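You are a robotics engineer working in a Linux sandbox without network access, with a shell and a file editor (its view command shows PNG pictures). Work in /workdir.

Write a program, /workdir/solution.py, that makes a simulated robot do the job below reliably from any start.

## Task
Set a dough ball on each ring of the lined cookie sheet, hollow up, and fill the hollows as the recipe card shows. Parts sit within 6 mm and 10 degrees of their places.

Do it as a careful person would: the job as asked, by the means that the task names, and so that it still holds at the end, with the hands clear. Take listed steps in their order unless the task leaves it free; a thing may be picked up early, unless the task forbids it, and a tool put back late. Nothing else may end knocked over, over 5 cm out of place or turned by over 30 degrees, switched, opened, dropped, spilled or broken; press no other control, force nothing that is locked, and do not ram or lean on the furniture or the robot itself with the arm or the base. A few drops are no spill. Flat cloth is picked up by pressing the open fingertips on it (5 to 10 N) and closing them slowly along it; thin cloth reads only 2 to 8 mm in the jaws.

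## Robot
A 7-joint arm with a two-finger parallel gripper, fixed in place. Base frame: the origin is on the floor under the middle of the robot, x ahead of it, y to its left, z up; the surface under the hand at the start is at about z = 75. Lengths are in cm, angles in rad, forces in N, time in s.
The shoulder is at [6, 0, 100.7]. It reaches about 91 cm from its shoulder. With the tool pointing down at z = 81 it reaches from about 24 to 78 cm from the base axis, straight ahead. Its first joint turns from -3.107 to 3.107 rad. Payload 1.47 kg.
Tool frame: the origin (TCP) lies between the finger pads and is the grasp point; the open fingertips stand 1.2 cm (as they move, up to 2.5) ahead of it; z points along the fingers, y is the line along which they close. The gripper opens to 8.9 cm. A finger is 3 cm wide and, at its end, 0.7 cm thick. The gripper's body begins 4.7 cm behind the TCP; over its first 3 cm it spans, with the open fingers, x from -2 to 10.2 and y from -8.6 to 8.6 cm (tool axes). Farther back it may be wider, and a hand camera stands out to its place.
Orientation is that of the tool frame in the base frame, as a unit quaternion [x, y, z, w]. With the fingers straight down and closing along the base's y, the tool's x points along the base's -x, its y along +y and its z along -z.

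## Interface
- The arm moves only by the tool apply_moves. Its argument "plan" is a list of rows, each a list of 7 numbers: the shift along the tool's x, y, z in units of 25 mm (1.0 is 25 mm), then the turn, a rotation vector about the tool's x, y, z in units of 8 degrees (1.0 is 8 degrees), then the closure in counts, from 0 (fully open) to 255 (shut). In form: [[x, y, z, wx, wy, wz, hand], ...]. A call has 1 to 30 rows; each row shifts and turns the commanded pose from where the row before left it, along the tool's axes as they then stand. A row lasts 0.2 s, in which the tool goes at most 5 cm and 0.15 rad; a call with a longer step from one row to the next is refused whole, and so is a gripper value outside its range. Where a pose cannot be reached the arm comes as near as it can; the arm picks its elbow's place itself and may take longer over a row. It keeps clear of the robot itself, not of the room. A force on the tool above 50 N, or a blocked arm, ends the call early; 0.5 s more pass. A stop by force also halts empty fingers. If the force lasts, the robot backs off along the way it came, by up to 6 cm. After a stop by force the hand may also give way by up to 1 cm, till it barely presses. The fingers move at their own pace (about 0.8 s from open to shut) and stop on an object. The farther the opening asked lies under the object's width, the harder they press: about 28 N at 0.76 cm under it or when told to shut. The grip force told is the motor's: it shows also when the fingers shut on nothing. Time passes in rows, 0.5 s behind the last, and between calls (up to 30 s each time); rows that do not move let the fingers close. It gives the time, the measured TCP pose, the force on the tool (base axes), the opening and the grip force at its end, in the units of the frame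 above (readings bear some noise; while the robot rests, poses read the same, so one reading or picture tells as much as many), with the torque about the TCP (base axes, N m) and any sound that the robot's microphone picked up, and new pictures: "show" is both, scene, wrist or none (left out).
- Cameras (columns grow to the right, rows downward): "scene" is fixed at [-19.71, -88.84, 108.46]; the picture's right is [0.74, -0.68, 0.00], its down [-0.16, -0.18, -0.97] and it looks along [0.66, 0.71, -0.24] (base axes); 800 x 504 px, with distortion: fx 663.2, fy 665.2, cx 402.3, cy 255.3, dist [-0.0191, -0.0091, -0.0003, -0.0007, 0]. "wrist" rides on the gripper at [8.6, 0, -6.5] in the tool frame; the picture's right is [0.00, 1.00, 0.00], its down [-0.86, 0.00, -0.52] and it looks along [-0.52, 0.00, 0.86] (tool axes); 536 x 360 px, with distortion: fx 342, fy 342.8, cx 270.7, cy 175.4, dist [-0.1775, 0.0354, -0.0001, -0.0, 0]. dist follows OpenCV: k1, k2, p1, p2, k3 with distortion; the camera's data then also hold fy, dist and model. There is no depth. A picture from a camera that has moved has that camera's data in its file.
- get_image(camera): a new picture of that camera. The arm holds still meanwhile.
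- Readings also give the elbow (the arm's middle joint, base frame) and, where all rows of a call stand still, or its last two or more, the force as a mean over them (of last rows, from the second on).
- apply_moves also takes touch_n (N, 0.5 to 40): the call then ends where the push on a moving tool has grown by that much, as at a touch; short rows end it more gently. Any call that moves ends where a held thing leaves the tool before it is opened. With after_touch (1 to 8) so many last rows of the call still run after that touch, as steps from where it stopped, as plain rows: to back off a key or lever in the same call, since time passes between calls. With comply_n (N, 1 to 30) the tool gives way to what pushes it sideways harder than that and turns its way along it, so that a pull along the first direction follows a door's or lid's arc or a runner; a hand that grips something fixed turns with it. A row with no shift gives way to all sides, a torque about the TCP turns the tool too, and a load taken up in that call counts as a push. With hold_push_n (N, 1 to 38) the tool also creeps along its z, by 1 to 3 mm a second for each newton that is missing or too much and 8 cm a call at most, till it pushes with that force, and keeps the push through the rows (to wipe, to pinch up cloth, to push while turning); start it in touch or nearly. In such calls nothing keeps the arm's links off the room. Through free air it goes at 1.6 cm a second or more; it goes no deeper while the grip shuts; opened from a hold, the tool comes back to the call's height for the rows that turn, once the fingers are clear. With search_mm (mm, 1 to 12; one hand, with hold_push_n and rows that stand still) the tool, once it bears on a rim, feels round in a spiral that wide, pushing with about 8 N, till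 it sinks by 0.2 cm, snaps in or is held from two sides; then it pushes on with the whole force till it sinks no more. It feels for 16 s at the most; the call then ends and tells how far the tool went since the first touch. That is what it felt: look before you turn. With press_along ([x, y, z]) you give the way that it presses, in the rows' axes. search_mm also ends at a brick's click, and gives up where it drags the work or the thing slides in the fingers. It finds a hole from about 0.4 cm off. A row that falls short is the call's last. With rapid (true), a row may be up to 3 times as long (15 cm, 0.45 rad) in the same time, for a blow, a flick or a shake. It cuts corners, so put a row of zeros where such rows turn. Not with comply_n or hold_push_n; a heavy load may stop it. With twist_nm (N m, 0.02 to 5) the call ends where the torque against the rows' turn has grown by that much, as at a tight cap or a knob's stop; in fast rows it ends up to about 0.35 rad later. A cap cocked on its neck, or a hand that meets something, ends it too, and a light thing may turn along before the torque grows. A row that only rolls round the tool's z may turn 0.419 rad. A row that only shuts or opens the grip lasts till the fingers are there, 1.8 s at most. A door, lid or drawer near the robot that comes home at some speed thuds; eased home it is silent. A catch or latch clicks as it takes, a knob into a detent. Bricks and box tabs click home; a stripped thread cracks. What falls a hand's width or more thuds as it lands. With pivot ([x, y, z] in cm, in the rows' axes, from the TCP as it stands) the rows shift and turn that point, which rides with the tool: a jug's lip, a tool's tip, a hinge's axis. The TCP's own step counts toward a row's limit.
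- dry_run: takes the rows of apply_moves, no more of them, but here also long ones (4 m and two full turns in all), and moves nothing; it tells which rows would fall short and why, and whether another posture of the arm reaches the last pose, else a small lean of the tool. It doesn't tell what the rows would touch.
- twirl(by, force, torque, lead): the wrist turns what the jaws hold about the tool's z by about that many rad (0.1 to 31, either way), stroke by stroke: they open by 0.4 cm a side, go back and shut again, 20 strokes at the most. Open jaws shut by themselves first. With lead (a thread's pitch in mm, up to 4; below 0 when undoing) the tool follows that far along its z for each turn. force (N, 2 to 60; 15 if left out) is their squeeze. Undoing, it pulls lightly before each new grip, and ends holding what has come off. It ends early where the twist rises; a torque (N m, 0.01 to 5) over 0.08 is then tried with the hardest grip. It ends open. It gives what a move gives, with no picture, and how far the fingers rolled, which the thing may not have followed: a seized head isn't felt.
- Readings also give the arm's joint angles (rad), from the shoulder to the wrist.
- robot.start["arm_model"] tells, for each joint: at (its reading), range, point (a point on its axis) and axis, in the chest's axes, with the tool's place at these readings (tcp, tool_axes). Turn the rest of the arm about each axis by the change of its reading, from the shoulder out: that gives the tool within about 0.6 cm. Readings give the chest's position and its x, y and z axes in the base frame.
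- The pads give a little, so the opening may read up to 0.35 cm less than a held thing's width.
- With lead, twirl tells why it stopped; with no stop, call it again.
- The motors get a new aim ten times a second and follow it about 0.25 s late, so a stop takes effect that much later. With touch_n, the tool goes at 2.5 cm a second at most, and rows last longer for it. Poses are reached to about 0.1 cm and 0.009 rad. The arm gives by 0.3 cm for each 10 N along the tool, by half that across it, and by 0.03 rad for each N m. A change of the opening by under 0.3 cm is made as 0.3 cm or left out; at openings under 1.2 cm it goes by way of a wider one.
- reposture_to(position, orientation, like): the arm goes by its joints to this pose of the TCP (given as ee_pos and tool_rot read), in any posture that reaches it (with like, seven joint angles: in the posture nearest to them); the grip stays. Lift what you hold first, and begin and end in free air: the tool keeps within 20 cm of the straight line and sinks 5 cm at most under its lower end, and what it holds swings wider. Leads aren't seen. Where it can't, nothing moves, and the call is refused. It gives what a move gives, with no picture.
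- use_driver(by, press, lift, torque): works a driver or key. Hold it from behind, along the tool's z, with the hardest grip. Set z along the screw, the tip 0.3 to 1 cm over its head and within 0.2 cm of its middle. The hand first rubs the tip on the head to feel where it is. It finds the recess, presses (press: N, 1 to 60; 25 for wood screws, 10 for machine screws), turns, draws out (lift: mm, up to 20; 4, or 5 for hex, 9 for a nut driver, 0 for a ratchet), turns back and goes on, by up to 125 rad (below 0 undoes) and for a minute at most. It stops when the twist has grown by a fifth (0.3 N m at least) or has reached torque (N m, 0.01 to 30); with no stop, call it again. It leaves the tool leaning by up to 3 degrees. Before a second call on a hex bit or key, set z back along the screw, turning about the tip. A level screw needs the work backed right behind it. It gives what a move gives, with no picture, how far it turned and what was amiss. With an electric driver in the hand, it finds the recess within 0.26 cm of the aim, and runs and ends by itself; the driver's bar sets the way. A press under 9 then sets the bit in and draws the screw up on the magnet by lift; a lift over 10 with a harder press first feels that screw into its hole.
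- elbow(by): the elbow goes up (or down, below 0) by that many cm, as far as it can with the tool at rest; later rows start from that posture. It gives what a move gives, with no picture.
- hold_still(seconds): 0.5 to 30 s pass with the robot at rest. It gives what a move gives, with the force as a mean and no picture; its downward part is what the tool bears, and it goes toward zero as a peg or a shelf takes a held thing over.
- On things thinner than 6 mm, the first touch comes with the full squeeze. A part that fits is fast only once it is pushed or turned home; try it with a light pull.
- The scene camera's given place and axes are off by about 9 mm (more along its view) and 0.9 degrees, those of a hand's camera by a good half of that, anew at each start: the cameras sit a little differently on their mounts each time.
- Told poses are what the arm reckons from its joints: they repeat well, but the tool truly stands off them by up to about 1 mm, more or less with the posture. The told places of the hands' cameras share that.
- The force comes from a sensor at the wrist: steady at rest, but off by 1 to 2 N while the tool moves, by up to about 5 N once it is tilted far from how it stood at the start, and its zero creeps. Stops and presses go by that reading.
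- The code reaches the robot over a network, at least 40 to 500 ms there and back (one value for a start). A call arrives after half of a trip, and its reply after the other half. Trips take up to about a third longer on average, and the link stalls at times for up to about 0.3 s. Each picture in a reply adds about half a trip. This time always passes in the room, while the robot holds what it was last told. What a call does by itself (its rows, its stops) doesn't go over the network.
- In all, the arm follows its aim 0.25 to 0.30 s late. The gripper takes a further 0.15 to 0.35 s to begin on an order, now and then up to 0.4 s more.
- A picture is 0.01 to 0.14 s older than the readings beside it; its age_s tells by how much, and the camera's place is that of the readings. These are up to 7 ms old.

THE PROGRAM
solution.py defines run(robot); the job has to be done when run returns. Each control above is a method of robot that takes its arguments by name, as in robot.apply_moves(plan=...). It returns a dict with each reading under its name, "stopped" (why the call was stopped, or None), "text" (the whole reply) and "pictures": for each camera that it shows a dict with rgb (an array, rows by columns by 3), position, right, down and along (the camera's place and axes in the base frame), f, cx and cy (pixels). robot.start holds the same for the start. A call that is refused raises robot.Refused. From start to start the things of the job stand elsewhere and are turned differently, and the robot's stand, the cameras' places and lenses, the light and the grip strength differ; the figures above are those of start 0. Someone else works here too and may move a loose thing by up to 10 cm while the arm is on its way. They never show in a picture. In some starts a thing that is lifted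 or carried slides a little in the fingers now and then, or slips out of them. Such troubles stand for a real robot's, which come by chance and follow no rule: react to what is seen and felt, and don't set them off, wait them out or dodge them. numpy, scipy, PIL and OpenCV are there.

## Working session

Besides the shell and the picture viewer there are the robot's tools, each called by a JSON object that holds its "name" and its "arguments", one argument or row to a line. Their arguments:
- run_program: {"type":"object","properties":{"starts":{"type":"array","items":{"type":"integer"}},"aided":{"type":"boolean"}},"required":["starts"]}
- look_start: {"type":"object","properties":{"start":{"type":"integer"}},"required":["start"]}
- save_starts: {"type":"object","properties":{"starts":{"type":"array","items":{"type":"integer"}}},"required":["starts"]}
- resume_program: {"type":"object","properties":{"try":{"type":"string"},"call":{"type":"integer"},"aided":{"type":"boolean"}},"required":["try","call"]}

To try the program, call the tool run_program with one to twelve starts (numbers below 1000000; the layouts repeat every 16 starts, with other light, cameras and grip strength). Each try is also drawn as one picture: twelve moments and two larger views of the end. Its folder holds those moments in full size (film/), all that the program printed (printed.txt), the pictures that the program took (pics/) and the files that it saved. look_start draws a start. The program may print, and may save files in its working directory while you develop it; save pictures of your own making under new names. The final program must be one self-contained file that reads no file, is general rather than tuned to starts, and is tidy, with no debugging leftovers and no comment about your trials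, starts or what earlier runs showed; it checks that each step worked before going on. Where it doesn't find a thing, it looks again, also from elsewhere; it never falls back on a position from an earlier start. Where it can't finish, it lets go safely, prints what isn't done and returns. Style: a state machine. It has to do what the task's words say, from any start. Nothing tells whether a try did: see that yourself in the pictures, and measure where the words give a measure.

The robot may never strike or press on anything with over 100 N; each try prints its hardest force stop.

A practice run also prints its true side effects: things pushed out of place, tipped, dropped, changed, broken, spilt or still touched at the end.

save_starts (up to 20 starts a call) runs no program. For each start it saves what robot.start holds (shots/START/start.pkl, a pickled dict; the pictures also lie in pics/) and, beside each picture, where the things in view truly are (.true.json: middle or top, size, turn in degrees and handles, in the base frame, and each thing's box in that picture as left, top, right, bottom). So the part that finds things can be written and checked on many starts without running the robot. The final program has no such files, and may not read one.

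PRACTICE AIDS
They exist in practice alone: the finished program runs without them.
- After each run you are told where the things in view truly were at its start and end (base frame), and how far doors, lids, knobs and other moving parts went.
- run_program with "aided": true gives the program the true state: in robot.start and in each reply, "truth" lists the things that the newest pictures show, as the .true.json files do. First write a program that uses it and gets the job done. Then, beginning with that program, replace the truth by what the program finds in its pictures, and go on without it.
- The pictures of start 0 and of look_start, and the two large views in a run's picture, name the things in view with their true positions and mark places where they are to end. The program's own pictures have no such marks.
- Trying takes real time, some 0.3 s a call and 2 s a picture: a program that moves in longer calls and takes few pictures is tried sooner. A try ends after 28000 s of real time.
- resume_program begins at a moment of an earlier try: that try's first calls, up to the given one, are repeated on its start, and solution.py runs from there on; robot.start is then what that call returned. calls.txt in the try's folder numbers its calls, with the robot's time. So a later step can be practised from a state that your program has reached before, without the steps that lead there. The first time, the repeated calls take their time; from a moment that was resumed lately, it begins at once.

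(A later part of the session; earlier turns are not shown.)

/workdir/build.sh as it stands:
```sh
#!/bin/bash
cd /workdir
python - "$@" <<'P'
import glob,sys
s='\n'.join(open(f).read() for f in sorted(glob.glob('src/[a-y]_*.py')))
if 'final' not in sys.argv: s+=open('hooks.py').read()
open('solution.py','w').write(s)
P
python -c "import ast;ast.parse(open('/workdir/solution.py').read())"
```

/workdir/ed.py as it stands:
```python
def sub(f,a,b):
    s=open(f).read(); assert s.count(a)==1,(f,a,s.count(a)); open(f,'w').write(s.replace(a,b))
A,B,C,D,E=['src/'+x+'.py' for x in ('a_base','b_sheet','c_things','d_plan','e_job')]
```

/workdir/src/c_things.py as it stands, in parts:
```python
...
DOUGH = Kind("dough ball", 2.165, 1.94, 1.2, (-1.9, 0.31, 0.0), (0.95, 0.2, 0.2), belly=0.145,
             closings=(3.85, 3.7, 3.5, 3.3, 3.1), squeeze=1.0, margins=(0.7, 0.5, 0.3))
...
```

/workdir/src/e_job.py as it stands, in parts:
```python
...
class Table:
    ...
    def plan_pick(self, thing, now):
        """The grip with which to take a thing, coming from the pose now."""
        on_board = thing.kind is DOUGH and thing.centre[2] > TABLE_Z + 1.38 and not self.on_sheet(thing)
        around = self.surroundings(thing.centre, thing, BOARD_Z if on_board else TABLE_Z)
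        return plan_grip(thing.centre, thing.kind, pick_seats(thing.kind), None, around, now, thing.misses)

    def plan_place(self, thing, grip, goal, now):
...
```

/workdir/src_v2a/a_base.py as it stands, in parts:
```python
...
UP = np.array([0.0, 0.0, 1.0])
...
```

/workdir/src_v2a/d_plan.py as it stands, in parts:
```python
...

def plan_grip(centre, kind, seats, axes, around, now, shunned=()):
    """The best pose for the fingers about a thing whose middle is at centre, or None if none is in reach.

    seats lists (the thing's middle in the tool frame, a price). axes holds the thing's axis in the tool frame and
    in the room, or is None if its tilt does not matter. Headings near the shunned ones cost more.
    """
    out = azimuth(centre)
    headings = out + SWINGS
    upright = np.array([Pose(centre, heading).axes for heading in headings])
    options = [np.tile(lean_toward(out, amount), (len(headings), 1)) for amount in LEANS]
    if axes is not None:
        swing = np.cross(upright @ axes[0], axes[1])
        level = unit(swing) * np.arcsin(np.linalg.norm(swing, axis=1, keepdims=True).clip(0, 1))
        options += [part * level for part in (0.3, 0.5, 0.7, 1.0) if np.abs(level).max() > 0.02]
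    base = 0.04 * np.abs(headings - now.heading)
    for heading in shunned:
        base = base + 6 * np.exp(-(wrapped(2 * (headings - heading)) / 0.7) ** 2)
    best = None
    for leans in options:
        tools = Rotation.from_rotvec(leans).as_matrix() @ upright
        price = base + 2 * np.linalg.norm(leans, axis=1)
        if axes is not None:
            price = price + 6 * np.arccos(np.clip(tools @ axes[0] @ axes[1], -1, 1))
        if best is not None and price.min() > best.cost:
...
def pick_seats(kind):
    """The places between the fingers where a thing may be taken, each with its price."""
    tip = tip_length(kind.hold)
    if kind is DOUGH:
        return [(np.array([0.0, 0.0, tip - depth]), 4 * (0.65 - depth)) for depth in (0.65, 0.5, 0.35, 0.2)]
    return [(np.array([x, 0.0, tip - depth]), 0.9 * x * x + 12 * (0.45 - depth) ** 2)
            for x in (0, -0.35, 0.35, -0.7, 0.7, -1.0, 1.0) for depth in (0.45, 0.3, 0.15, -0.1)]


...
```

```bash
cd /workdir && cat > t.py <<'E'
from ed import *
sub(D,'''def plan_grip(centre, kind, seats, axes, around, now, shunned=()):''','''def plan_grip(centre, kind, seats, axes, around, now, shunned=(), taper=UP):''')
sub(D,'''    in the room, or is None if its tilt does not matter. Headings near the shunned ones cost more.
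''','''    in the room, or is None if its tilt does not matter. Headings near the shunned ones cost more, and so does
    shutting the fingers along the line in which the thing tapers.
''')
sub(D,'''    base = 0.04 * np.abs(headings - now.heading)
''','''    base = 0.04 * np.abs(headings - now.heading) + 8 * (upright[:, :, 1] @ taper) ** 2
''')
sub(D,'''12 * (0.45 - depth) ** 2''','''14 * (0.45 - depth) ** 2''')
sub(E,'''        return plan_grip(thing.centre, thing.kind, pick_seats(thing.kind), None, around, now, thing.misses)
''','''        taper = UP if thing.kind is DOUGH else thing.axis
        return plan_grip(thing.centre, thing.kind, pick_seats(thing.kind), None, around, now, thing.misses, taper)
''')
E
python t.py && ./build.sh && awk 'length>120' src/*.py; cat src/b_sheet.py
```

```text
# ---------------------------------------------------------------- the sheet

@dataclass
class Sheet:
    """The sheet's middle, on its liner, and the direction across it, away from the robot."""
    centre: np.ndarray
    facing: float

    @property
    def axes(self):
        return np.array([direction(self.facing - np.pi / 2), direction(self.facing)])

    @property
    def rings(self):
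        return self.point(PATTERN * RING_PITCH)

    def point(self, right_away):
        return self.centre + np.asarray(right_away, float) @ self.axes

    def local(self, points):
        return (points - self.centre) @ self.axes.T

    def moved(self, by):
        """The sheet shifted along x and y and turned; the turn is told as a length, 10 cm from the middle."""
        return Sheet(self.centre + (by[0], by[1], 0), self.facing + by[2] / 10)


def thin_lines(view):
    """How much darker each pixel is than what lies on both sides of it, where that is bright."""
    grey = cv2.GaussianBlur(view.rgb[..., 1:].mean(2), (0, 0), 0.6)
    ground = cv2.morphologyEx(grey, cv2.MORPH_CLOSE, np.ones((9, 9), np.uint8))
    return (ground - grey) / (ground + 25) * view.free


def ring_centres(view):
    """The middles of the printed rings that a view shows."""
    step = 0.2
    grid = plane_grid(on_plane(view.place, view.axes[:, 2], LINER_Z), 42, step, LINER_Z)
    lines = np.minimum(sample(thin_lines(view), view.project(grid)), 0.15)
    radius = np.hypot(*np.mgrid[-17:18, -17:18]) * step
    ring, beside = np.exp(-((radius - RING_RADIUS) / 0.16) ** 2), np.abs(radius - RING_RADIUS) < 0.7
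    score = cv2.filter2D(lines, -1, ring / ring.sum() - beside / beside.sum())
    return np.array([grid[i] for i in peaks(score, 15, max(0.012, 0.45 * score.max()))[:20]]).reshape(-1, 3)


def match_pattern(centres):
    """The sheet that explains most of these ring centres, and how many it explains."""
    best, most = None, 0
    model = PATTERN * RING_PITCH
    sides = [(a, b) for a in model for b in model if abs(np.linalg.norm(a - b) - RING_PITCH) < 0.1]
    for i, p in enumerate(centres):
        for q in centres[:i]:
            if abs(apart(p, q) - RING_PITCH) > 0.6:
                continue
            for a, b in sides:
                facing = np.arctan2(*(q - p)[1::-1]) - np.arctan2(*(b - a)[::-1]) + np.pi / 2
                sheet = Sheet(np.zeros(3), facing)
                sheet.centre = (p + q) / 2 - sheet.point((a + b) / 2)
                misses = apart(sheet.rings[:, None], centres[None]).min(1)
                count = np.sum(np.clip(1 - (misses / 1.5) ** 2, 0, 1))
                if count > most:
                    best, most = sheet, count
    if best is not None:
        best.facing = azimuth(best.centre) + wrapped(2 * (best.facing - azimuth(best.centre))) / 2
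    return best, most


def ring_points(view, sheet, reach):
    """Pixels on the printed rings, sought this far from where they should be, with their rings' numbers."""
    radii = RING_RADIUS + np.arange(-reach, reach + 0.01, 0.04)
    spokes = direction(np.linspace(0, 2 * np.pi, 24, endpoint=False))[:, None] * radii[:, None]
    pixels = view.project(sheet.rings[:, None, None] + spokes)
    line = sample(thin_lines(view), pixels)
    top = line.max(-1, keepdims=True)
    near_top = np.abs(radii - radii[line.argmax(-1)][..., None]) < 0.25
    weight = np.maximum(line - 0.4 * top, 0) * near_top + 1e-9
    good = (top[..., 0] > 0.06) & (sample(view.free, pixels).min(-1) > 0.99)
    return ((pixels * weight[..., None]).sum(2) / weight.sum(2)[..., None])[good], np.nonzero(good)[0]


def follow_sheet(view, sheet):
    """The sheet as this view shows it, within half a pitch of where it is expected."""
    shifts = (ring_centres(view)[:, None] - sheet.rings).reshape(-1, 3)
    shifts = shifts[np.linalg.norm(shifts, axis=1) < RING_PITCH / 2]
    if len(shifts):
        agreeing = apart(shifts[:, None], shifts) < 0.7
        sheet = Sheet(sheet.centre + shifts[agreeing[agreeing.sum(1).argmax()]].mean(0), sheet.facing)
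    for reach in (0.8, 0.4):
        pixels, ring = ring_points(view, sheet, reach)
        if len(ring) < 12:
            break
        seen = on_plane(view.place, view.rays(pixels), LINER_Z)
        fit = least_squares(lambda x: np.r_[apart(seen, sheet.moved(x).rings[ring]) - RING_RADIUS, 0.02 * x],
                            np.zeros(3), loss="cauchy", f_scale=0.1)
        sheet = sheet.moved(fit.x)
    return sheet


def lies_still(view, sheet):
    """Whether the rings that a view shows are where this sheet has them."""
    pixels, ring = ring_points(view, sheet, 0.6)
    if len(ring) < 20:
        return True
    off = apart(on_plane(view.place, view.rays(pixels), LINER_Z), sheet.rings[ring]) - RING_RADIUS
    return np.mean(np.abs(off) < 0.25) > 0.55


def liner_colour(views, sheet):
    """The liner's colour in this light, taken inside the rings."""
    spots = (sheet.rings[:, None] + direction(np.arange(6.0))).reshape(-1, 3)
    return np.median(np.concatenate([sample(v.rgb, v.project(spots[v.sees(spots)])) for v in views]), 0)


def calibrate(views, sheet, mount):
    """Fit the camera's mounting error and the sheet's place to the rings in several views.

    Each view may be off by as much as the arm's told poses are. Also gives the worst of those errors.
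    """
    sightings = []
    for view in views:
        view.remount(mount)
        pixels, ring = ring_points(view, follow_sheet(view, sheet), 0.5)
        if len(ring) >= 40:
            sightings.append((view, view.local_rays(pixels), ring))
    if len(sightings) < max(2, len(views) - 1):
        return sheet, mount, np.inf
    mount_spread, pose_spread = np.repeat([0.5, 0.01], 3), np.repeat([0.06, 0.002], 3)

    def unpack(x):
        return sheet.moved(x[:3]), x[3:9] * mount_spread

    def errors(x):
        fitted, offset = unpack(x)
        rings, out = fitted.rings, [x[3:]]
        for (view, rays, ring), slack in zip(sightings, x[9:].reshape(-1, 6) * pose_spread):
            total = offset + slack
            seen = on_plane(view.told_place + view.told_axes @ total[:3],
                            rays @ (view.told_axes @ turned(total[3:])).T, LINER_Z)
            out.append(np.arcsinh((apart(seen, rings[ring]) - RING_RADIUS) / 0.03))
        return np.concatenate(out)

    x = least_squares(errors, np.r_[np.zeros(3), mount / mount_spread, np.zeros(6 * len(sightings))]).x
    return *unpack(x), np.abs(x[9:]).max()
```

{"name": "run_program", "arguments": {
  "starts": [33,6,48,50,51,53,55,57,58,59],
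  "aided": true
}}

```text
start 33: the program ran to its end; ended at 1505 s after 742 calls; force stops 0; side effects: none; picture: runs/029_start33/film.png
truly, at the start (base frame, cm): lined cookie sheet middle [44.5, 24.0, 75.7], turned -45.0 degrees; thumbprint dough ball middle [6.3, 47.9, 77.2], turned -46.0 degrees; thumbprint dough ball middle [11.1, 42.9, 77.2], turned 1.0 degrees; thumbprint dough ball middle [14.6, 35.5, 77.2], turned -46.0 degrees; thumbprint dough ball middle [10.0, 56.2, 77.2], turned -66.0 degrees; thumbprint dough ball middle [24.7, 33.1, 77.2], turned 131.0 degrees; thumbprint dough ball middle [16.2, 61.2, 77.2], turned 132.0 degrees; thumbprint dough ball middle [20.8, 42.7, 77.2], turned -124.0 degrees; thumbprint dough ball middle [20.2, 54.9, 77.2], turned 101.0 degrees; thumbprint dough ball middle [31.4, 41.9, 77.2], turned -68.0 degrees; thumbprint dough ball middle [25.8, 47.5, 77.2], turned 17.0 degrees; hazelnut middle [55.4, 4.7, 76.6], turned -110.0 degrees; candied cherry middle [59.1, -5.4, 76.6], turned 96.0 degrees; white chocolate drop middle [69.4, -9.2, 75.8], turned 135.0 degrees; white chocolate drop middle [69.6, -4.8, 76.6], turned 32.0 degrees; hazelnut middle [63.4, 12.0, 75.8], turned 31.0 degrees
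truly, at the end (base frame, cm): lined cookie sheet middle [44.5, 24.0, 75.7], turned -45.0 degrees; thumbprint dough ball middle [43.7, 33.6, 76.6], turned -89.0 degrees; thumbprint dough ball middle [39.9, 19.2, 76.6], turned -34.0 degrees; thumbprint dough ball middle [49.0, 28.3, 76.6], turned -77.0 degrees; thumbprint dough ball middle [36.7, 31.6, 76.6], turned -62.0 degrees; thumbprint dough ball middle [54.3, 23.4, 76.6], turned 92.0 degrees; thumbprint dough ball middle [34.6, 24.5, 76.6], turned 97.0 degrees; thumbprint dough ball middle [47.1, 21.1, 76.6], turned -124.0 degrees; thumbprint dough ball middle [42.0, 26.4, 76.6], turned 99.0 degrees; thumbprint dough ball middle [52.4, 15.9, 76.6], turned -55.0 degrees; thumbprint dough ball middle [45.1, 14.0, 76.6], turned -4.0 degrees; hazelnut middle [45.2, 14.1, 78.0], turned -102.0 degrees; candied cherry middle [39.9, 19.3, 78.0], turned 97.0 degrees; white chocolate drop middle [34.7, 24.6, 78.0], turned 135.0 degrees; white chocolate drop middle [54.3, 23.3, 78.0], turned 13.0 degrees; hazelnut middle [47.1, 21.2, 78.0], turned 34.0 degrees

start 6: the program ran to its end; ended at 1520 s after 661 calls; force stops 0; side effects: none; picture: runs/029_start6/film.png
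truly, at the start (base frame, cm): lined cookie sheet middle [44.3, -25.0, 75.7], turned -90.0 degrees; thumbprint dough ball middle [29.2, 21.9, 76.9], turned -160.0 degrees; thumbprint dough ball middle [33.7, 12.0, 77.2], turned -41.0 degrees; thumbprint dough ball middle [33.9, 5.1, 77.2], turned 6.0 degrees; thumbprint dough ball middle [40.3, 19.1, 77.2], turned 53.0 degrees; thumbprint dough ball middle [33.5, -4.2, 77.2], turned -165.0 degrees; thumbprint dough ball middle [40.5, 12.2, 77.2], turned 147.0 degrees; thumbprint dough ball middle [40.8, 5.3, 77.2], turned -166.0 degrees; thumbprint dough ball middle [47.1, 19.2, 77.2], turned 100.0 degrees; thumbprint dough ball middle [47.4, -3.9, 77.2], turned 70.0 degrees; thumbprint dough ball middle [48.1, 3.2, 77.2], turned -70.0 degrees; hazelnut middle [33.8, -51.7, 76.6], turned 136.0 degrees; candied cherry middle [35.7, -66.1, 75.8], turned -152.0 degrees; white chocolate drop middle [48.3, -65.2, 75.8], turned -22.0 degrees; white chocolate drop middle [41.5, -61.4, 76.6], turned 13.0 degrees; hazelnut middle [47.8, -51.5, 75.7], turned -64.0 degrees
truly, at the end (base frame, cm): lined cookie sheet middle [44.3, -25.0, 75.7], turned -90.0 degrees; thumbprint dough ball middle [50.7, -17.6, 76.6], turned -16.0 degrees; thumbprint dough ball middle [37.9, -24.9, 76.6], turned 7.0 degrees; thumbprint dough ball middle [50.8, -24.9, 76.6], turned -1.0 degrees; thumbprint dough ball middle [44.5, -21.3, 76.6], turned 52.0 degrees; thumbprint dough ball middle [50.7, -32.5, 76.6], turned 158.0 degrees; thumbprint dough ball middle [44.4, -13.8, 76.6], turned -180.0 degrees; thumbprint dough ball middle [44.3, -28.8, 76.6], turned -165.0 degrees; thumbprint dough ball middle [38.0, -17.6, 76.6], turned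 138.0 degrees; thumbprint dough ball middle [44.3, -36.2, 76.6], turned 91.0 degrees; thumbprint dough ball middle [37.9, -32.4, 76.6], turned -75.0 degrees; hazelnut middle [44.4, -28.7, 78.0], turned 142.0 degrees; candied cherry middle [50.9, -25.1, 78.0], turned 161.0 degrees; white chocolate drop middle [44.4, -13.7, 78.0], turned -24.0 degrees; white chocolate drop middle [38.0, -17.6, 78.0], turned 11.0 degrees; hazelnut middle [50.7, -17.7, 78.0], turned -8.0 degrees

start 48: the program ran to its end; ended at 1199 s after 591 calls; force stops 0; side effects: none; picture: runs/029_start48/film.png
truly, at the start (base frame, cm): lined cookie sheet middle [41.3, -20.0, 75.7], turned -92.0 degrees; thumbprint dough ball middle [29.9, 28.6, 76.6], turned 84.0 degrees; thumbprint dough ball middle [51.4, 24.9, 77.2], turned -172.0 degrees; thumbprint dough ball middle [52.3, 2.9, 76.8], turned -88.0 degrees; thumbprint dough ball middle [42.6, 23.2, 77.2], turned -33.0 degrees; thumbprint dough ball middle [34.0, 3.8, 77.2], turned 96.0 degrees; thumbprint dough ball middle [50.1, 9.6, 77.2], turned -74.0 degrees; thumbprint dough ball middle [41.1, 10.5, 77.2], turned -170.0 degrees; thumbprint dough ball middle [51.2, 17.2, 77.2], turned -10.0 degrees; thumbprint dough ball middle [43.5, 2.8, 77.2], turned 47.0 degrees; thumbprint dough ball middle [34.0, 17.5, 77.2], turned -125.0 degrees; hazelnut middle [42.7, -42.2, 76.6], turned -172.0 degrees; candied cherry middle [41.7, -52.0, 76.6], turned -68.0 degrees; white chocolate drop middle [46.0, -56.3, 76.6], turned -74.0 degrees; white chocolate drop middle [37.4, -44.0, 76.6], turned -122.0 degrees; hazelnut middle [49.6, -47.7, 75.7], turned 145.0 degrees
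truly, at the end (base frame, cm): lined cookie sheet middle [41.3, -20.0, 75.7], turned -92.0 degrees; thumbprint dough ball middle [41.8, -8.9, 76.6], turned 112.0 degrees; thumbprint dough ball middle [35.3, -12.3, 76.6], turned 31.0 degrees; thumbprint dough ball middle [34.8, -27.1, 76.6], turned 130.0 degrees; thumbprint dough ball middle [48.0, -12.9, 76.6], turned 35.0 degrees; thumbprint dough ball middle [47.3, -27.7, 76.6], turned 59.0 degrees; thumbprint dough ball middle [34.8, -19.8, 76.6], turned 157.0 degrees; thumbprint dough ball middle [41.0, -23.7, 76.6], turned -169.0 degrees; thumbprint dough ball middle [41.4, -16.3, 76.6], turned -56.0 degrees; thumbprint dough ball middle [40.9, -31.1, 76.6], turned 70.0 degrees; thumbprint dough ball middle [47.8, -20.2, 76.6], turned 53.0 degrees; hazelnut middle [41.1, -23.7, 78.0], turned -174.0 degrees; candied cherry middle [47.7, -20.4, 78.0], turned -68.0 degrees; white chocolate drop middle [41.8, -8.8, 78.0], turned -62.0 degrees; white chocolate drop middle [47.3, -27.7, 78.0], turned 49.0 degrees; hazelnut middle [48.0, -12.9, 78.0], turned -113.0 degrees

start 50: the program ran to its end; ended at 1609 s after 756 calls; force stops 0; side effects: none; picture: runs/029_start50/film.png
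truly, at the start (base frame, cm): lined cookie sheet middle [48.1, 20.5, 75.7], turned -45.0 degrees; thumbprint dough ball middle [9.0, 44.1, 77.2], turned -132.0 degrees; thumbprint dough ball middle [14.9, 39.6, 77.2], turned 2.0 degrees; thumbprint dough ball middle [19.8, 34.8, 77.2], turned 49.0 degrees; thumbprint dough ball middle [11.7, 53.8, 76.7], turned -62.0 degrees; thumbprint dough ball middle [21.3, 26.5, 76.7], turned 130.0 degrees; thumbprint dough ball middle [19.8, 44.5, 77.2], turned -170.0 degrees; thumbprint dough ball middle [36.0, 38.7, 77.2], turned 0.0 degrees; thumbprint dough ball middle [23.2, 53.3, 77.2], turned -108.0 degrees; thumbprint dough ball middle [25.5, 38.5, 77.2], turned 57.0 degrees; thumbprint dough ball middle [30.6, 49.1, 76.9], turned -20.0 degrees; hazelnut middle [62.6, 4.3, 76.6], turned -122.0 degrees; candied cherry middle [75.7, -11.6, 75.8], turned 46.0 degrees; white chocolate drop middle [60.6, -4.7, 76.6], turned -45.0 degrees; white chocolate drop middle [76.3, -5.2, 76.6], turned 126.0 degrees; hazelnut middle [67.6, 1.8, 76.6], turned -117.0 degrees
truly, at the end (base frame, cm): lined cookie sheet middle [48.1, 20.5, 75.7], turned -45.0 degrees; thumbprint dough ball middle [47.3, 30.2, 76.6], turned -172.0 degrees; thumbprint dough ball middle [45.4, 23.1, 76.6], turned 1.0 degrees; thumbprint dough ball middle [50.6, 17.9, 76.6], turned 48.0 degrees; thumbprint dough ball middle [40.2, 28.6, 76.6], turned -164.0 degrees; thumbprint dough ball middle [57.8, 19.7, 76.6], turned 77.0 degrees; thumbprint dough ball middle [52.6, 25.0, 76.6], turned 63.0 degrees; thumbprint dough ball middle [56.0, 12.6, 76.6], turned 17.0 degrees; thumbprint dough ball middle [38.3, 21.2, 76.6], turned -138.0 degrees; thumbprint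 dough ball middle [48.7, 10.8, 76.6], turned 40.0 degrees; thumbprint dough ball middle [43.7, 16.0, 76.6], turned 151.0 degrees; hazelnut middle [50.6, 17.9, 78.0], turned -129.0 degrees; candied cherry middle [43.6, 16.2, 78.0], turned 135.0 degrees; white chocolate drop middle [55.9, 12.6, 78.0], turned -45.0 degrees; white chocolate drop middle [38.3, 21.2, 78.0], turned 127.0 degrees; hazelnut middle [48.7, 10.8, 78.0], turned -118.0 degrees

start 51: the program ran to its end; ended at 1855 s after 780 calls; force stops 0; side effects: none; picture: runs/029_start51/film.png
truly, at the start (base frame, cm): lined cookie sheet middle [48.1, 20.5, 75.7], turned -45.0 degrees; thumbprint dough ball middle [18.6, 59.5, 76.9], turned -124.0 degrees; thumbprint dough ball middle [7.2, 41.4, 76.8], turned 3.0 degrees; thumbprint dough ball middle [19.8, 34.8, 77.2], turned 49.0 degrees; thumbprint dough ball middle [11.9, 54.3, 76.6], turned 36.0 degrees; thumbprint dough ball middle [24.7, 29.9, 77.2], turned 143.0 degrees; thumbprint dough ball middle [14.2, 38.5, 77.2], turned -138.0 degrees; thumbprint dough ball middle [24.7, 39.6, 77.2], turned -123.0 degrees; thumbprint dough ball middle [18.6, 46.3, 77.2], turned -150.0 degrees; thumbprint dough ball middle [33.9, 35.5, 77.2], turned 64.0 degrees; thumbprint dough ball middle [31.4, 43.0, 77.2], turned 139.0 degrees; hazelnut middle [63.7, 10.0, 75.8], turned 73.0 degrees; candied cherry middle [75.2, 4.3, 75.8], turned -44.0 degrees; white chocolate drop middle [71.7, -18.6, 75.8], turned 19.0 degrees; white chocolate drop middle [63.6, -3.3, 76.6], turned -123.0 degrees; hazelnut middle [57.0, 2.9, 75.8], turned 144.0 degrees
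truly, at the end (base frame, cm): lined cookie sheet middle [48.1, 20.5, 75.7], turned -45.0 degrees; thumbprint dough ball middle [38.4, 21.2, 76.6], turned 121.0 degrees; thumbprint dough ball middle [47.4, 30.3, 76.6], turned -35.0 degrees; thumbprint dough ball middle [52.7, 25.2, 76.6], turned 28.0 degrees; thumbprint dough ball middle [40.3, 28.4, 76.6], turned 37.0 degrees; thumbprint dough ball middle [57.9, 19.8, 76.6], turned 111.0 degrees; thumbprint dough ball middle [43.7, 16.1, 76.6], turned -169.0 degrees; thumbprint dough ball middle [50.7, 17.9, 76.6], turned -127.0 degrees; thumbprint dough ball middle [45.5, 23.2, 76.6], turned -148.0 degrees; thumbprint dough ball middle [55.9, 12.6, 76.6], turned 82.0 degrees; thumbprint dough ball middle [48.8, 10.7, 76.6], turned 125.0 degrees; hazelnut middle [47.3, 30.2, 78.0], turned 30.0 degrees; candied cherry middle [43.7, 16.0, 78.0], turned 158.0 degrees; white chocolate drop middle [56.0, 12.6, 78.0], turned -106.0 degrees; white chocolate drop middle [38.2, 21.2, 78.0], turned -130.0 degrees; hazelnut middle [50.7, 17.9, 78.0], turned 140.0 degrees

start 53: the program ran to its end; ended at 1387 s after 646 calls; force stops 0; side effects: none; picture: runs/029_start53/film.png
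truly, at the start (base frame, cm): lined cookie sheet middle [48.1, 27.6, 75.7], turned -45.0 degrees; thumbprint dough ball middle [33.0, 51.3, 77.2], turned 21.0 degrees; thumbprint dough ball middle [7.2, 48.4, 76.8], turned -3.0 degrees; thumbprint dough ball middle [19.8, 41.8, 77.2], turned 49.0 degrees; thumbprint dough ball middle [18.6, 54.3, 77.2], turned 136.0 degrees; thumbprint dough ball middle [24.5, 33.2, 77.2], turned -24.0 degrees; thumbprint dough ball middle [25.9, 57.4, 77.2], turned 149.0 degrees; thumbprint dough ball middle [25.3, 48.2, 77.2], turned -13.0 degrees; thumbprint dough ball middle [20.4, 63.7, 77.2], turned 29.0 degrees; thumbprint dough ball middle [31.7, 43.4, 77.2], turned 41.0 degrees; thumbprint dough ball middle [12.7, 58.6, 77.2], turned 114.0 degrees; hazelnut middle [52.2, 5.1, 75.8], turned 23.0 degrees; candied cherry middle [73.8, 1.8, 76.6], turned -38.0 degrees; white chocolate drop middle [63.0, 7.6, 76.6], turned 87.0 degrees; white chocolate drop middle [78.5, 8.3, 75.8], turned 123.0 degrees; hazelnut middle [64.1, 13.8, 76.6], turned -171.0 degrees
truly, at the end (base frame, cm): lined cookie sheet middle [48.1, 27.6, 75.7], turned -45.0 degrees; thumbprint dough ball middle [48.8, 17.8, 76.6], turned 4.0 degrees; thumbprint dough ball middle [47.4, 37.5, 76.6], turned -41.0 degrees; thumbprint dough ball middle [52.7, 32.2, 76.6], turned 26.0 degrees; thumbprint dough ball middle [45.5, 30.3, 76.6], turned 137.0 degrees; thumbprint dough ball middle [57.9, 26.8, 76.6], turned -57.0 degrees; thumbprint dough ball middle [43.7, 23.1, 76.6], turned 123.0 degrees; thumbprint dough ball middle [50.8, 25.0, 76.6], turned -10.0 degrees; thumbprint dough ball middle [38.4, 28.3, 76.6], turned -3.0 degrees; thumbprint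 dough ball middle [56.0, 19.8, 76.6], turned 47.0 degrees; thumbprint dough ball middle [40.3, 35.6, 76.6], turned 115.0 degrees; hazelnut middle [47.4, 37.5, 78.0], turned -63.0 degrees; candied cherry middle [43.7, 23.2, 78.0], turned -34.0 degrees; white chocolate drop middle [56.0, 19.7, 78.0], turned 87.0 degrees; white chocolate drop middle [57.9, 26.8, 78.0], turned -107.0 degrees; hazelnut middle [48.8, 17.8, 78.0], turned -173.0 degrees

start 55: the program ran to its end; ended at 1730 s after 765 calls; force stops 0; side effects: none; picture: runs/029_start55/film.png
truly, at the start (base frame, cm): lined cookie sheet middle [40.6, -25.4, 75.7], turned -94.0 degrees; thumbprint dough ball middle [30.8, 17.8, 77.2], turned -120.0 degrees; thumbprint dough ball middle [49.5, 19.4, 77.2], turned 167.0 degrees; thumbprint dough ball middle [32.7, 9.4, 77.2], turned -123.0 degrees; thumbprint dough ball middle [41.5, 21.9, 77.2], turned 91.0 degrees; thumbprint dough ball middle [30.8, 1.5, 77.2], turned 120.0 degrees; thumbprint dough ball middle [40.0, 4.7, 77.2], turned -90.0 degrees; thumbprint dough ball middle [50.7, -3.5, 76.8], turned -165.0 degrees; thumbprint dough ball middle [46.8, 11.5, 77.2], turned -123.0 degrees; thumbprint dough ball middle [39.5, -2.1, 77.2], turned -76.0 degrees; thumbprint dough ball middle [46.6, 4.6, 77.2], turned -29.0 degrees; hazelnut middle [31.9, -52.9, 76.6], turned -50.0 degrees; candied cherry middle [26.9, -45.8, 75.8], turned 80.0 degrees; white chocolate drop middle [51.4, -60.7, 75.8], turned -63.0 degrees; white chocolate drop middle [42.9, -47.9, 76.6], turned 15.0 degrees; hazelnut middle [42.6, -65.7, 75.8], turned 111.0 degrees
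truly, at the end (base frame, cm): lined cookie sheet middle [40.6, -25.4, 75.7], turned -94.0 degrees; thumbprint dough ball middle [47.5, -18.4, 76.6], turned -157.0 degrees; thumbprint dough ball middle [34.7, -17.6, 76.6], turned 143.0 degrees; thumbprint dough ball middle [47.0, -25.9, 76.6], turned -143.0 degrees; thumbprint dough ball middle [41.3, -14.3, 76.6], turned 92.0 degrees; thumbprint dough ball middle [46.5, -33.2, 76.6], turned 115.0 degrees; thumbprint dough ball middle [40.3, -29.1, 76.6], turned -89.0 degrees; thumbprint dough ball middle [33.8, -32.4, 76.6], turned -170.0 degrees; thumbprint dough ball middle [40.9, -21.7, 76.6], turned -125.0 degrees; thumbprint dough ball middle [40.0, -36.5, 76.6], turned -54.0 degrees; thumbprint dough ball middle [34.3, -24.9, 76.6], turned -38.0 degrees; hazelnut middle [41.0, -21.6, 78.0], turned -52.0 degrees; candied cherry middle [47.0, -25.7, 78.0], turned 176.0 degrees; white chocolate drop middle [41.3, -14.3, 78.0], turned 95.0 degrees; white chocolate drop middle [34.8, -17.7, 78.0], turned 6.0 degrees; hazelnut middle [47.7, -18.3, 78.0], turned 66.0 degrees

start 57: the program ran to its end; ended at 1653 s after 733 calls; force stops 0; side effects: none; picture: runs/029_start57/film.png
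truly, at the start (base frame, cm): lined cookie sheet middle [43.5, -9.5, 75.7], turned -90.0 degrees; thumbprint dough ball middle [29.4, 36.0, 76.7], turned 78.0 degrees; thumbprint dough ball middle [30.2, 28.9, 76.9], turned 42.0 degrees; thumbprint dough ball middle [34.5, 17.4, 77.2], turned 166.0 degrees; thumbprint dough ball middle [39.9, 29.1, 77.2], turned -179.0 degrees; thumbprint dough ball middle [43.8, 37.3, 77.2], turned -147.0 degrees; thumbprint dough ball middle [48.2, 19.1, 77.2], turned -9.0 degrees; thumbprint dough ball middle [52.1, 27.4, 76.8], turned 103.0 degrees; thumbprint dough ball middle [52.1, 35.2, 76.8], turned 12.0 degrees; thumbprint dough ball middle [41.1, 14.7, 77.2], turned -74.0 degrees; thumbprint dough ball middle [47.9, 12.8, 77.2], turned -100.0 degrees; hazelnut middle [46.9, -37.6, 76.6], turned -88.0 degrees; candied cherry middle [30.3, -28.0, 75.8], turned 12.0 degrees; white chocolate drop middle [43.4, -27.9, 75.8], turned -162.0 degrees; white chocolate drop middle [36.5, -28.2, 75.8], turned -69.0 degrees; hazelnut middle [32.6, -50.8, 75.8], turned 34.0 degrees
truly, at the end (base frame, cm): lined cookie sheet middle [43.5, -9.5, 75.7], turned -90.0 degrees; thumbprint dough ball middle [43.5, 1.4, 76.6], turned 41.0 degrees; thumbprint dough ball middle [43.5, -5.8, 76.6], turned -161.0 degrees; thumbprint dough ball middle [49.8, -16.9, 76.6], turned 35.0 degrees; thumbprint dough ball middle [49.9, -9.5, 76.6], turned 46.0 degrees; thumbprint dough ball middle [49.9, -2.1, 76.6], turned -6.0 degrees; thumbprint dough ball middle [37.1, -16.9, 76.6], turned 39.0 degrees; thumbprint dough ball middle [36.9, -9.4, 76.6], turned -98.0 degrees; thumbprint dough ball middle [37.1, -2.1, 76.6], turned -16.0 degrees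; thumbprint dough ball middle [43.5, -13.3, 76.6], turned -79.0 degrees; thumbprint dough ball middle [43.5, -20.6, 76.6], turned -86.0 degrees; hazelnut middle [43.4, -13.3, 78.0], turned -90.0 degrees; candied cherry middle [49.9, -9.5, 78.0], turned -66.0 degrees; white chocolate drop middle [43.5, 1.5, 78.0], turned 24.0 degrees; white chocolate drop middle [43.6, -20.6, 78.0], turned -68.0 degrees; hazelnut middle [49.9, -2.1, 78.0], turned -7.0 degrees

start 58: the program ran to its end; ended at 1249 s after 520 calls; force stops 0; side effects: none; picture: runs/029_start58/film.png
truly, at the start (base frame, cm): lined cookie sheet middle [51.7, 22.6, 75.7], turned -48.0 degrees; thumbprint dough ball middle [32.1, 51.7, 77.2], turned -50.0 degrees; thumbprint dough ball middle [38.1, 44.2, 77.2], turned 150.0 degrees; thumbprint dough ball middle [20.7, 39.7, 77.2], turned 45.0 degrees; thumbprint dough ball middle [14.6, 44.1, 77.2], turned -41.0 degrees; thumbprint dough ball middle [26.7, 31.4, 77.2], turned 119.0 degrees; thumbprint dough ball middle [9.4, 50.3, 77.2], turned -159.0 degrees; thumbprint dough ball middle [25.9, 44.2, 77.2], turned -127.0 degrees; thumbprint dough ball middle [19.1, 59.1, 77.2], turned 32.0 degrees; thumbprint dough ball middle [33.2, 38.9, 77.2], turned -10.0 degrees; thumbprint dough ball middle [23.2, 64.2, 76.8], turned -143.0 degrees; hazelnut middle [66.3, -7.1, 76.6], turned 80.0 degrees; candied cherry middle [75.4, -4.7, 76.6], turned 41.0 degrees; white chocolate drop middle [59.8, 3.4, 76.6], turned 98.0 degrees; white chocolate drop middle [69.2, -2.8, 76.6], turned 0.0 degrees; hazelnut middle [79.9, -0.1, 76.6], turned 121.0 degrees
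truly, at the end (base frame, cm): lined cookie sheet middle [51.7, 22.6, 75.7], turned -48.0 degrees; thumbprint dough ball middle [46.9, 18.3, 76.6], turned -76.0 degrees; thumbprint dough ball middle [51.9, 12.8, 76.6], turned 117.0 degrees; thumbprint dough ball middle [56.5, 26.8, 76.6], turned 22.0 degrees; thumbprint dough ball middle [49.3, 25.3, 76.6], turned -40.0 degrees; thumbprint dough ball middle [61.4, 21.2, 76.6], turned 102.0 degrees; thumbprint dough ball middle [44.3, 30.8, 76.6], turned -161.0 degrees; thumbprint dough ball middle [54.2, 19.7, 76.6], turned -124.0 degrees; thumbprint dough ball middle [42.1, 23.9, 76.6], turned -9.0 degrees; thumbprint dough ball middle [59.1, 14.3, 76.6], turned 0.0 degrees; thumbprint dough ball middle [51.6, 32.3, 76.6], turned -170.0 degrees; hazelnut middle [52.0, 12.7, 78.0], turned 72.0 degrees; candied cherry middle [47.0, 18.3, 78.0], turned 43.0 degrees; white chocolate drop middle [59.2, 14.3, 78.0], turned 102.0 degrees; white chocolate drop middle [61.5, 21.3, 78.0], turned -22.0 degrees; hazelnut middle [54.1, 19.9, 78.0], turned 123.0 degrees

start 59: the program ran to its end; ended at 1279 s after 596 calls; force stops 0; side effects: none; picture: runs/029_start59/film.png
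truly, at the start (base frame, cm): lined cookie sheet middle [48.1, 20.5, 75.7], turned -45.0 degrees; thumbprint dough ball middle [7.4, 45.3, 77.2], turned -43.0 degrees; thumbprint dough ball middle [12.5, 40.6, 77.2], turned 4.0 degrees; thumbprint dough ball middle [34.4, 39.6, 77.2], turned -111.0 degrees; thumbprint dough ball middle [12.2, 50.3, 77.2], turned 98.0 degrees; thumbprint dough ball middle [22.2, 27.4, 77.2], turned 178.0 degrees; thumbprint dough ball middle [18.8, 60.5, 76.6], turned -33.0 degrees; thumbprint dough ball middle [20.0, 38.8, 77.2], turned 134.0 degrees; thumbprint dough ball middle [21.2, 52.9, 77.2], turned 173.0 degrees; thumbprint dough ball middle [27.2, 36.1, 77.2], turned -27.0 degrees; thumbprint dough ball middle [29.3, 46.5, 77.2], turned 129.0 degrees; hazelnut middle [66.3, -16.7, 76.6], turned -9.0 degrees; candied cherry middle [56.8, -3.1, 76.6], turned 50.0 degrees; white chocolate drop middle [57.9, 4.2, 75.8], turned 164.0 degrees; white chocolate drop middle [64.9, 10.5, 75.8], turned 107.0 degrees; hazelnut middle [52.4, -1.5, 75.8], turned -151.0 degrees
truly, at the end (base frame, cm): lined cookie sheet middle [48.1, 20.5, 75.7], turned -45.0 degrees; thumbprint dough ball middle [38.3, 21.3, 76.6], turned -85.0 degrees; thumbprint dough ball middle [43.4, 15.8, 76.6], turned -32.0 degrees; thumbprint dough ball middle [55.9, 12.7, 76.6], turned -97.0 degrees; thumbprint dough ball middle [47.4, 30.3, 76.6], turned 60.0 degrees; thumbprint dough ball middle [48.8, 10.7, 76.6], turned 165.0 degrees; thumbprint dough ball middle [40.2, 28.4, 76.6], turned -36.0 degrees; thumbprint dough ball middle [52.6, 25.0, 76.6], turned 110.0 degrees; thumbprint dough ball middle [45.5, 23.1, 76.6], turned 177.0 degrees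; thumbprint dough ball middle [57.9, 19.8, 76.6], turned -61.0 degrees; thumbprint dough ball middle [50.7, 17.9, 76.6], turned 129.0 degrees; hazelnut middle [48.8, 10.6, 78.0], turned -13.0 degrees; candied cherry middle [52.6, 25.0, 78.0], turned 12.0 degrees; white chocolate drop middle [55.9, 12.8, 78.0], turned 169.0 degrees; white chocolate drop middle [38.2, 21.3, 78.0], turned 120.0 degrees; hazelnut middle [47.4, 30.3, 78.0], turned 161.0 degrees
```

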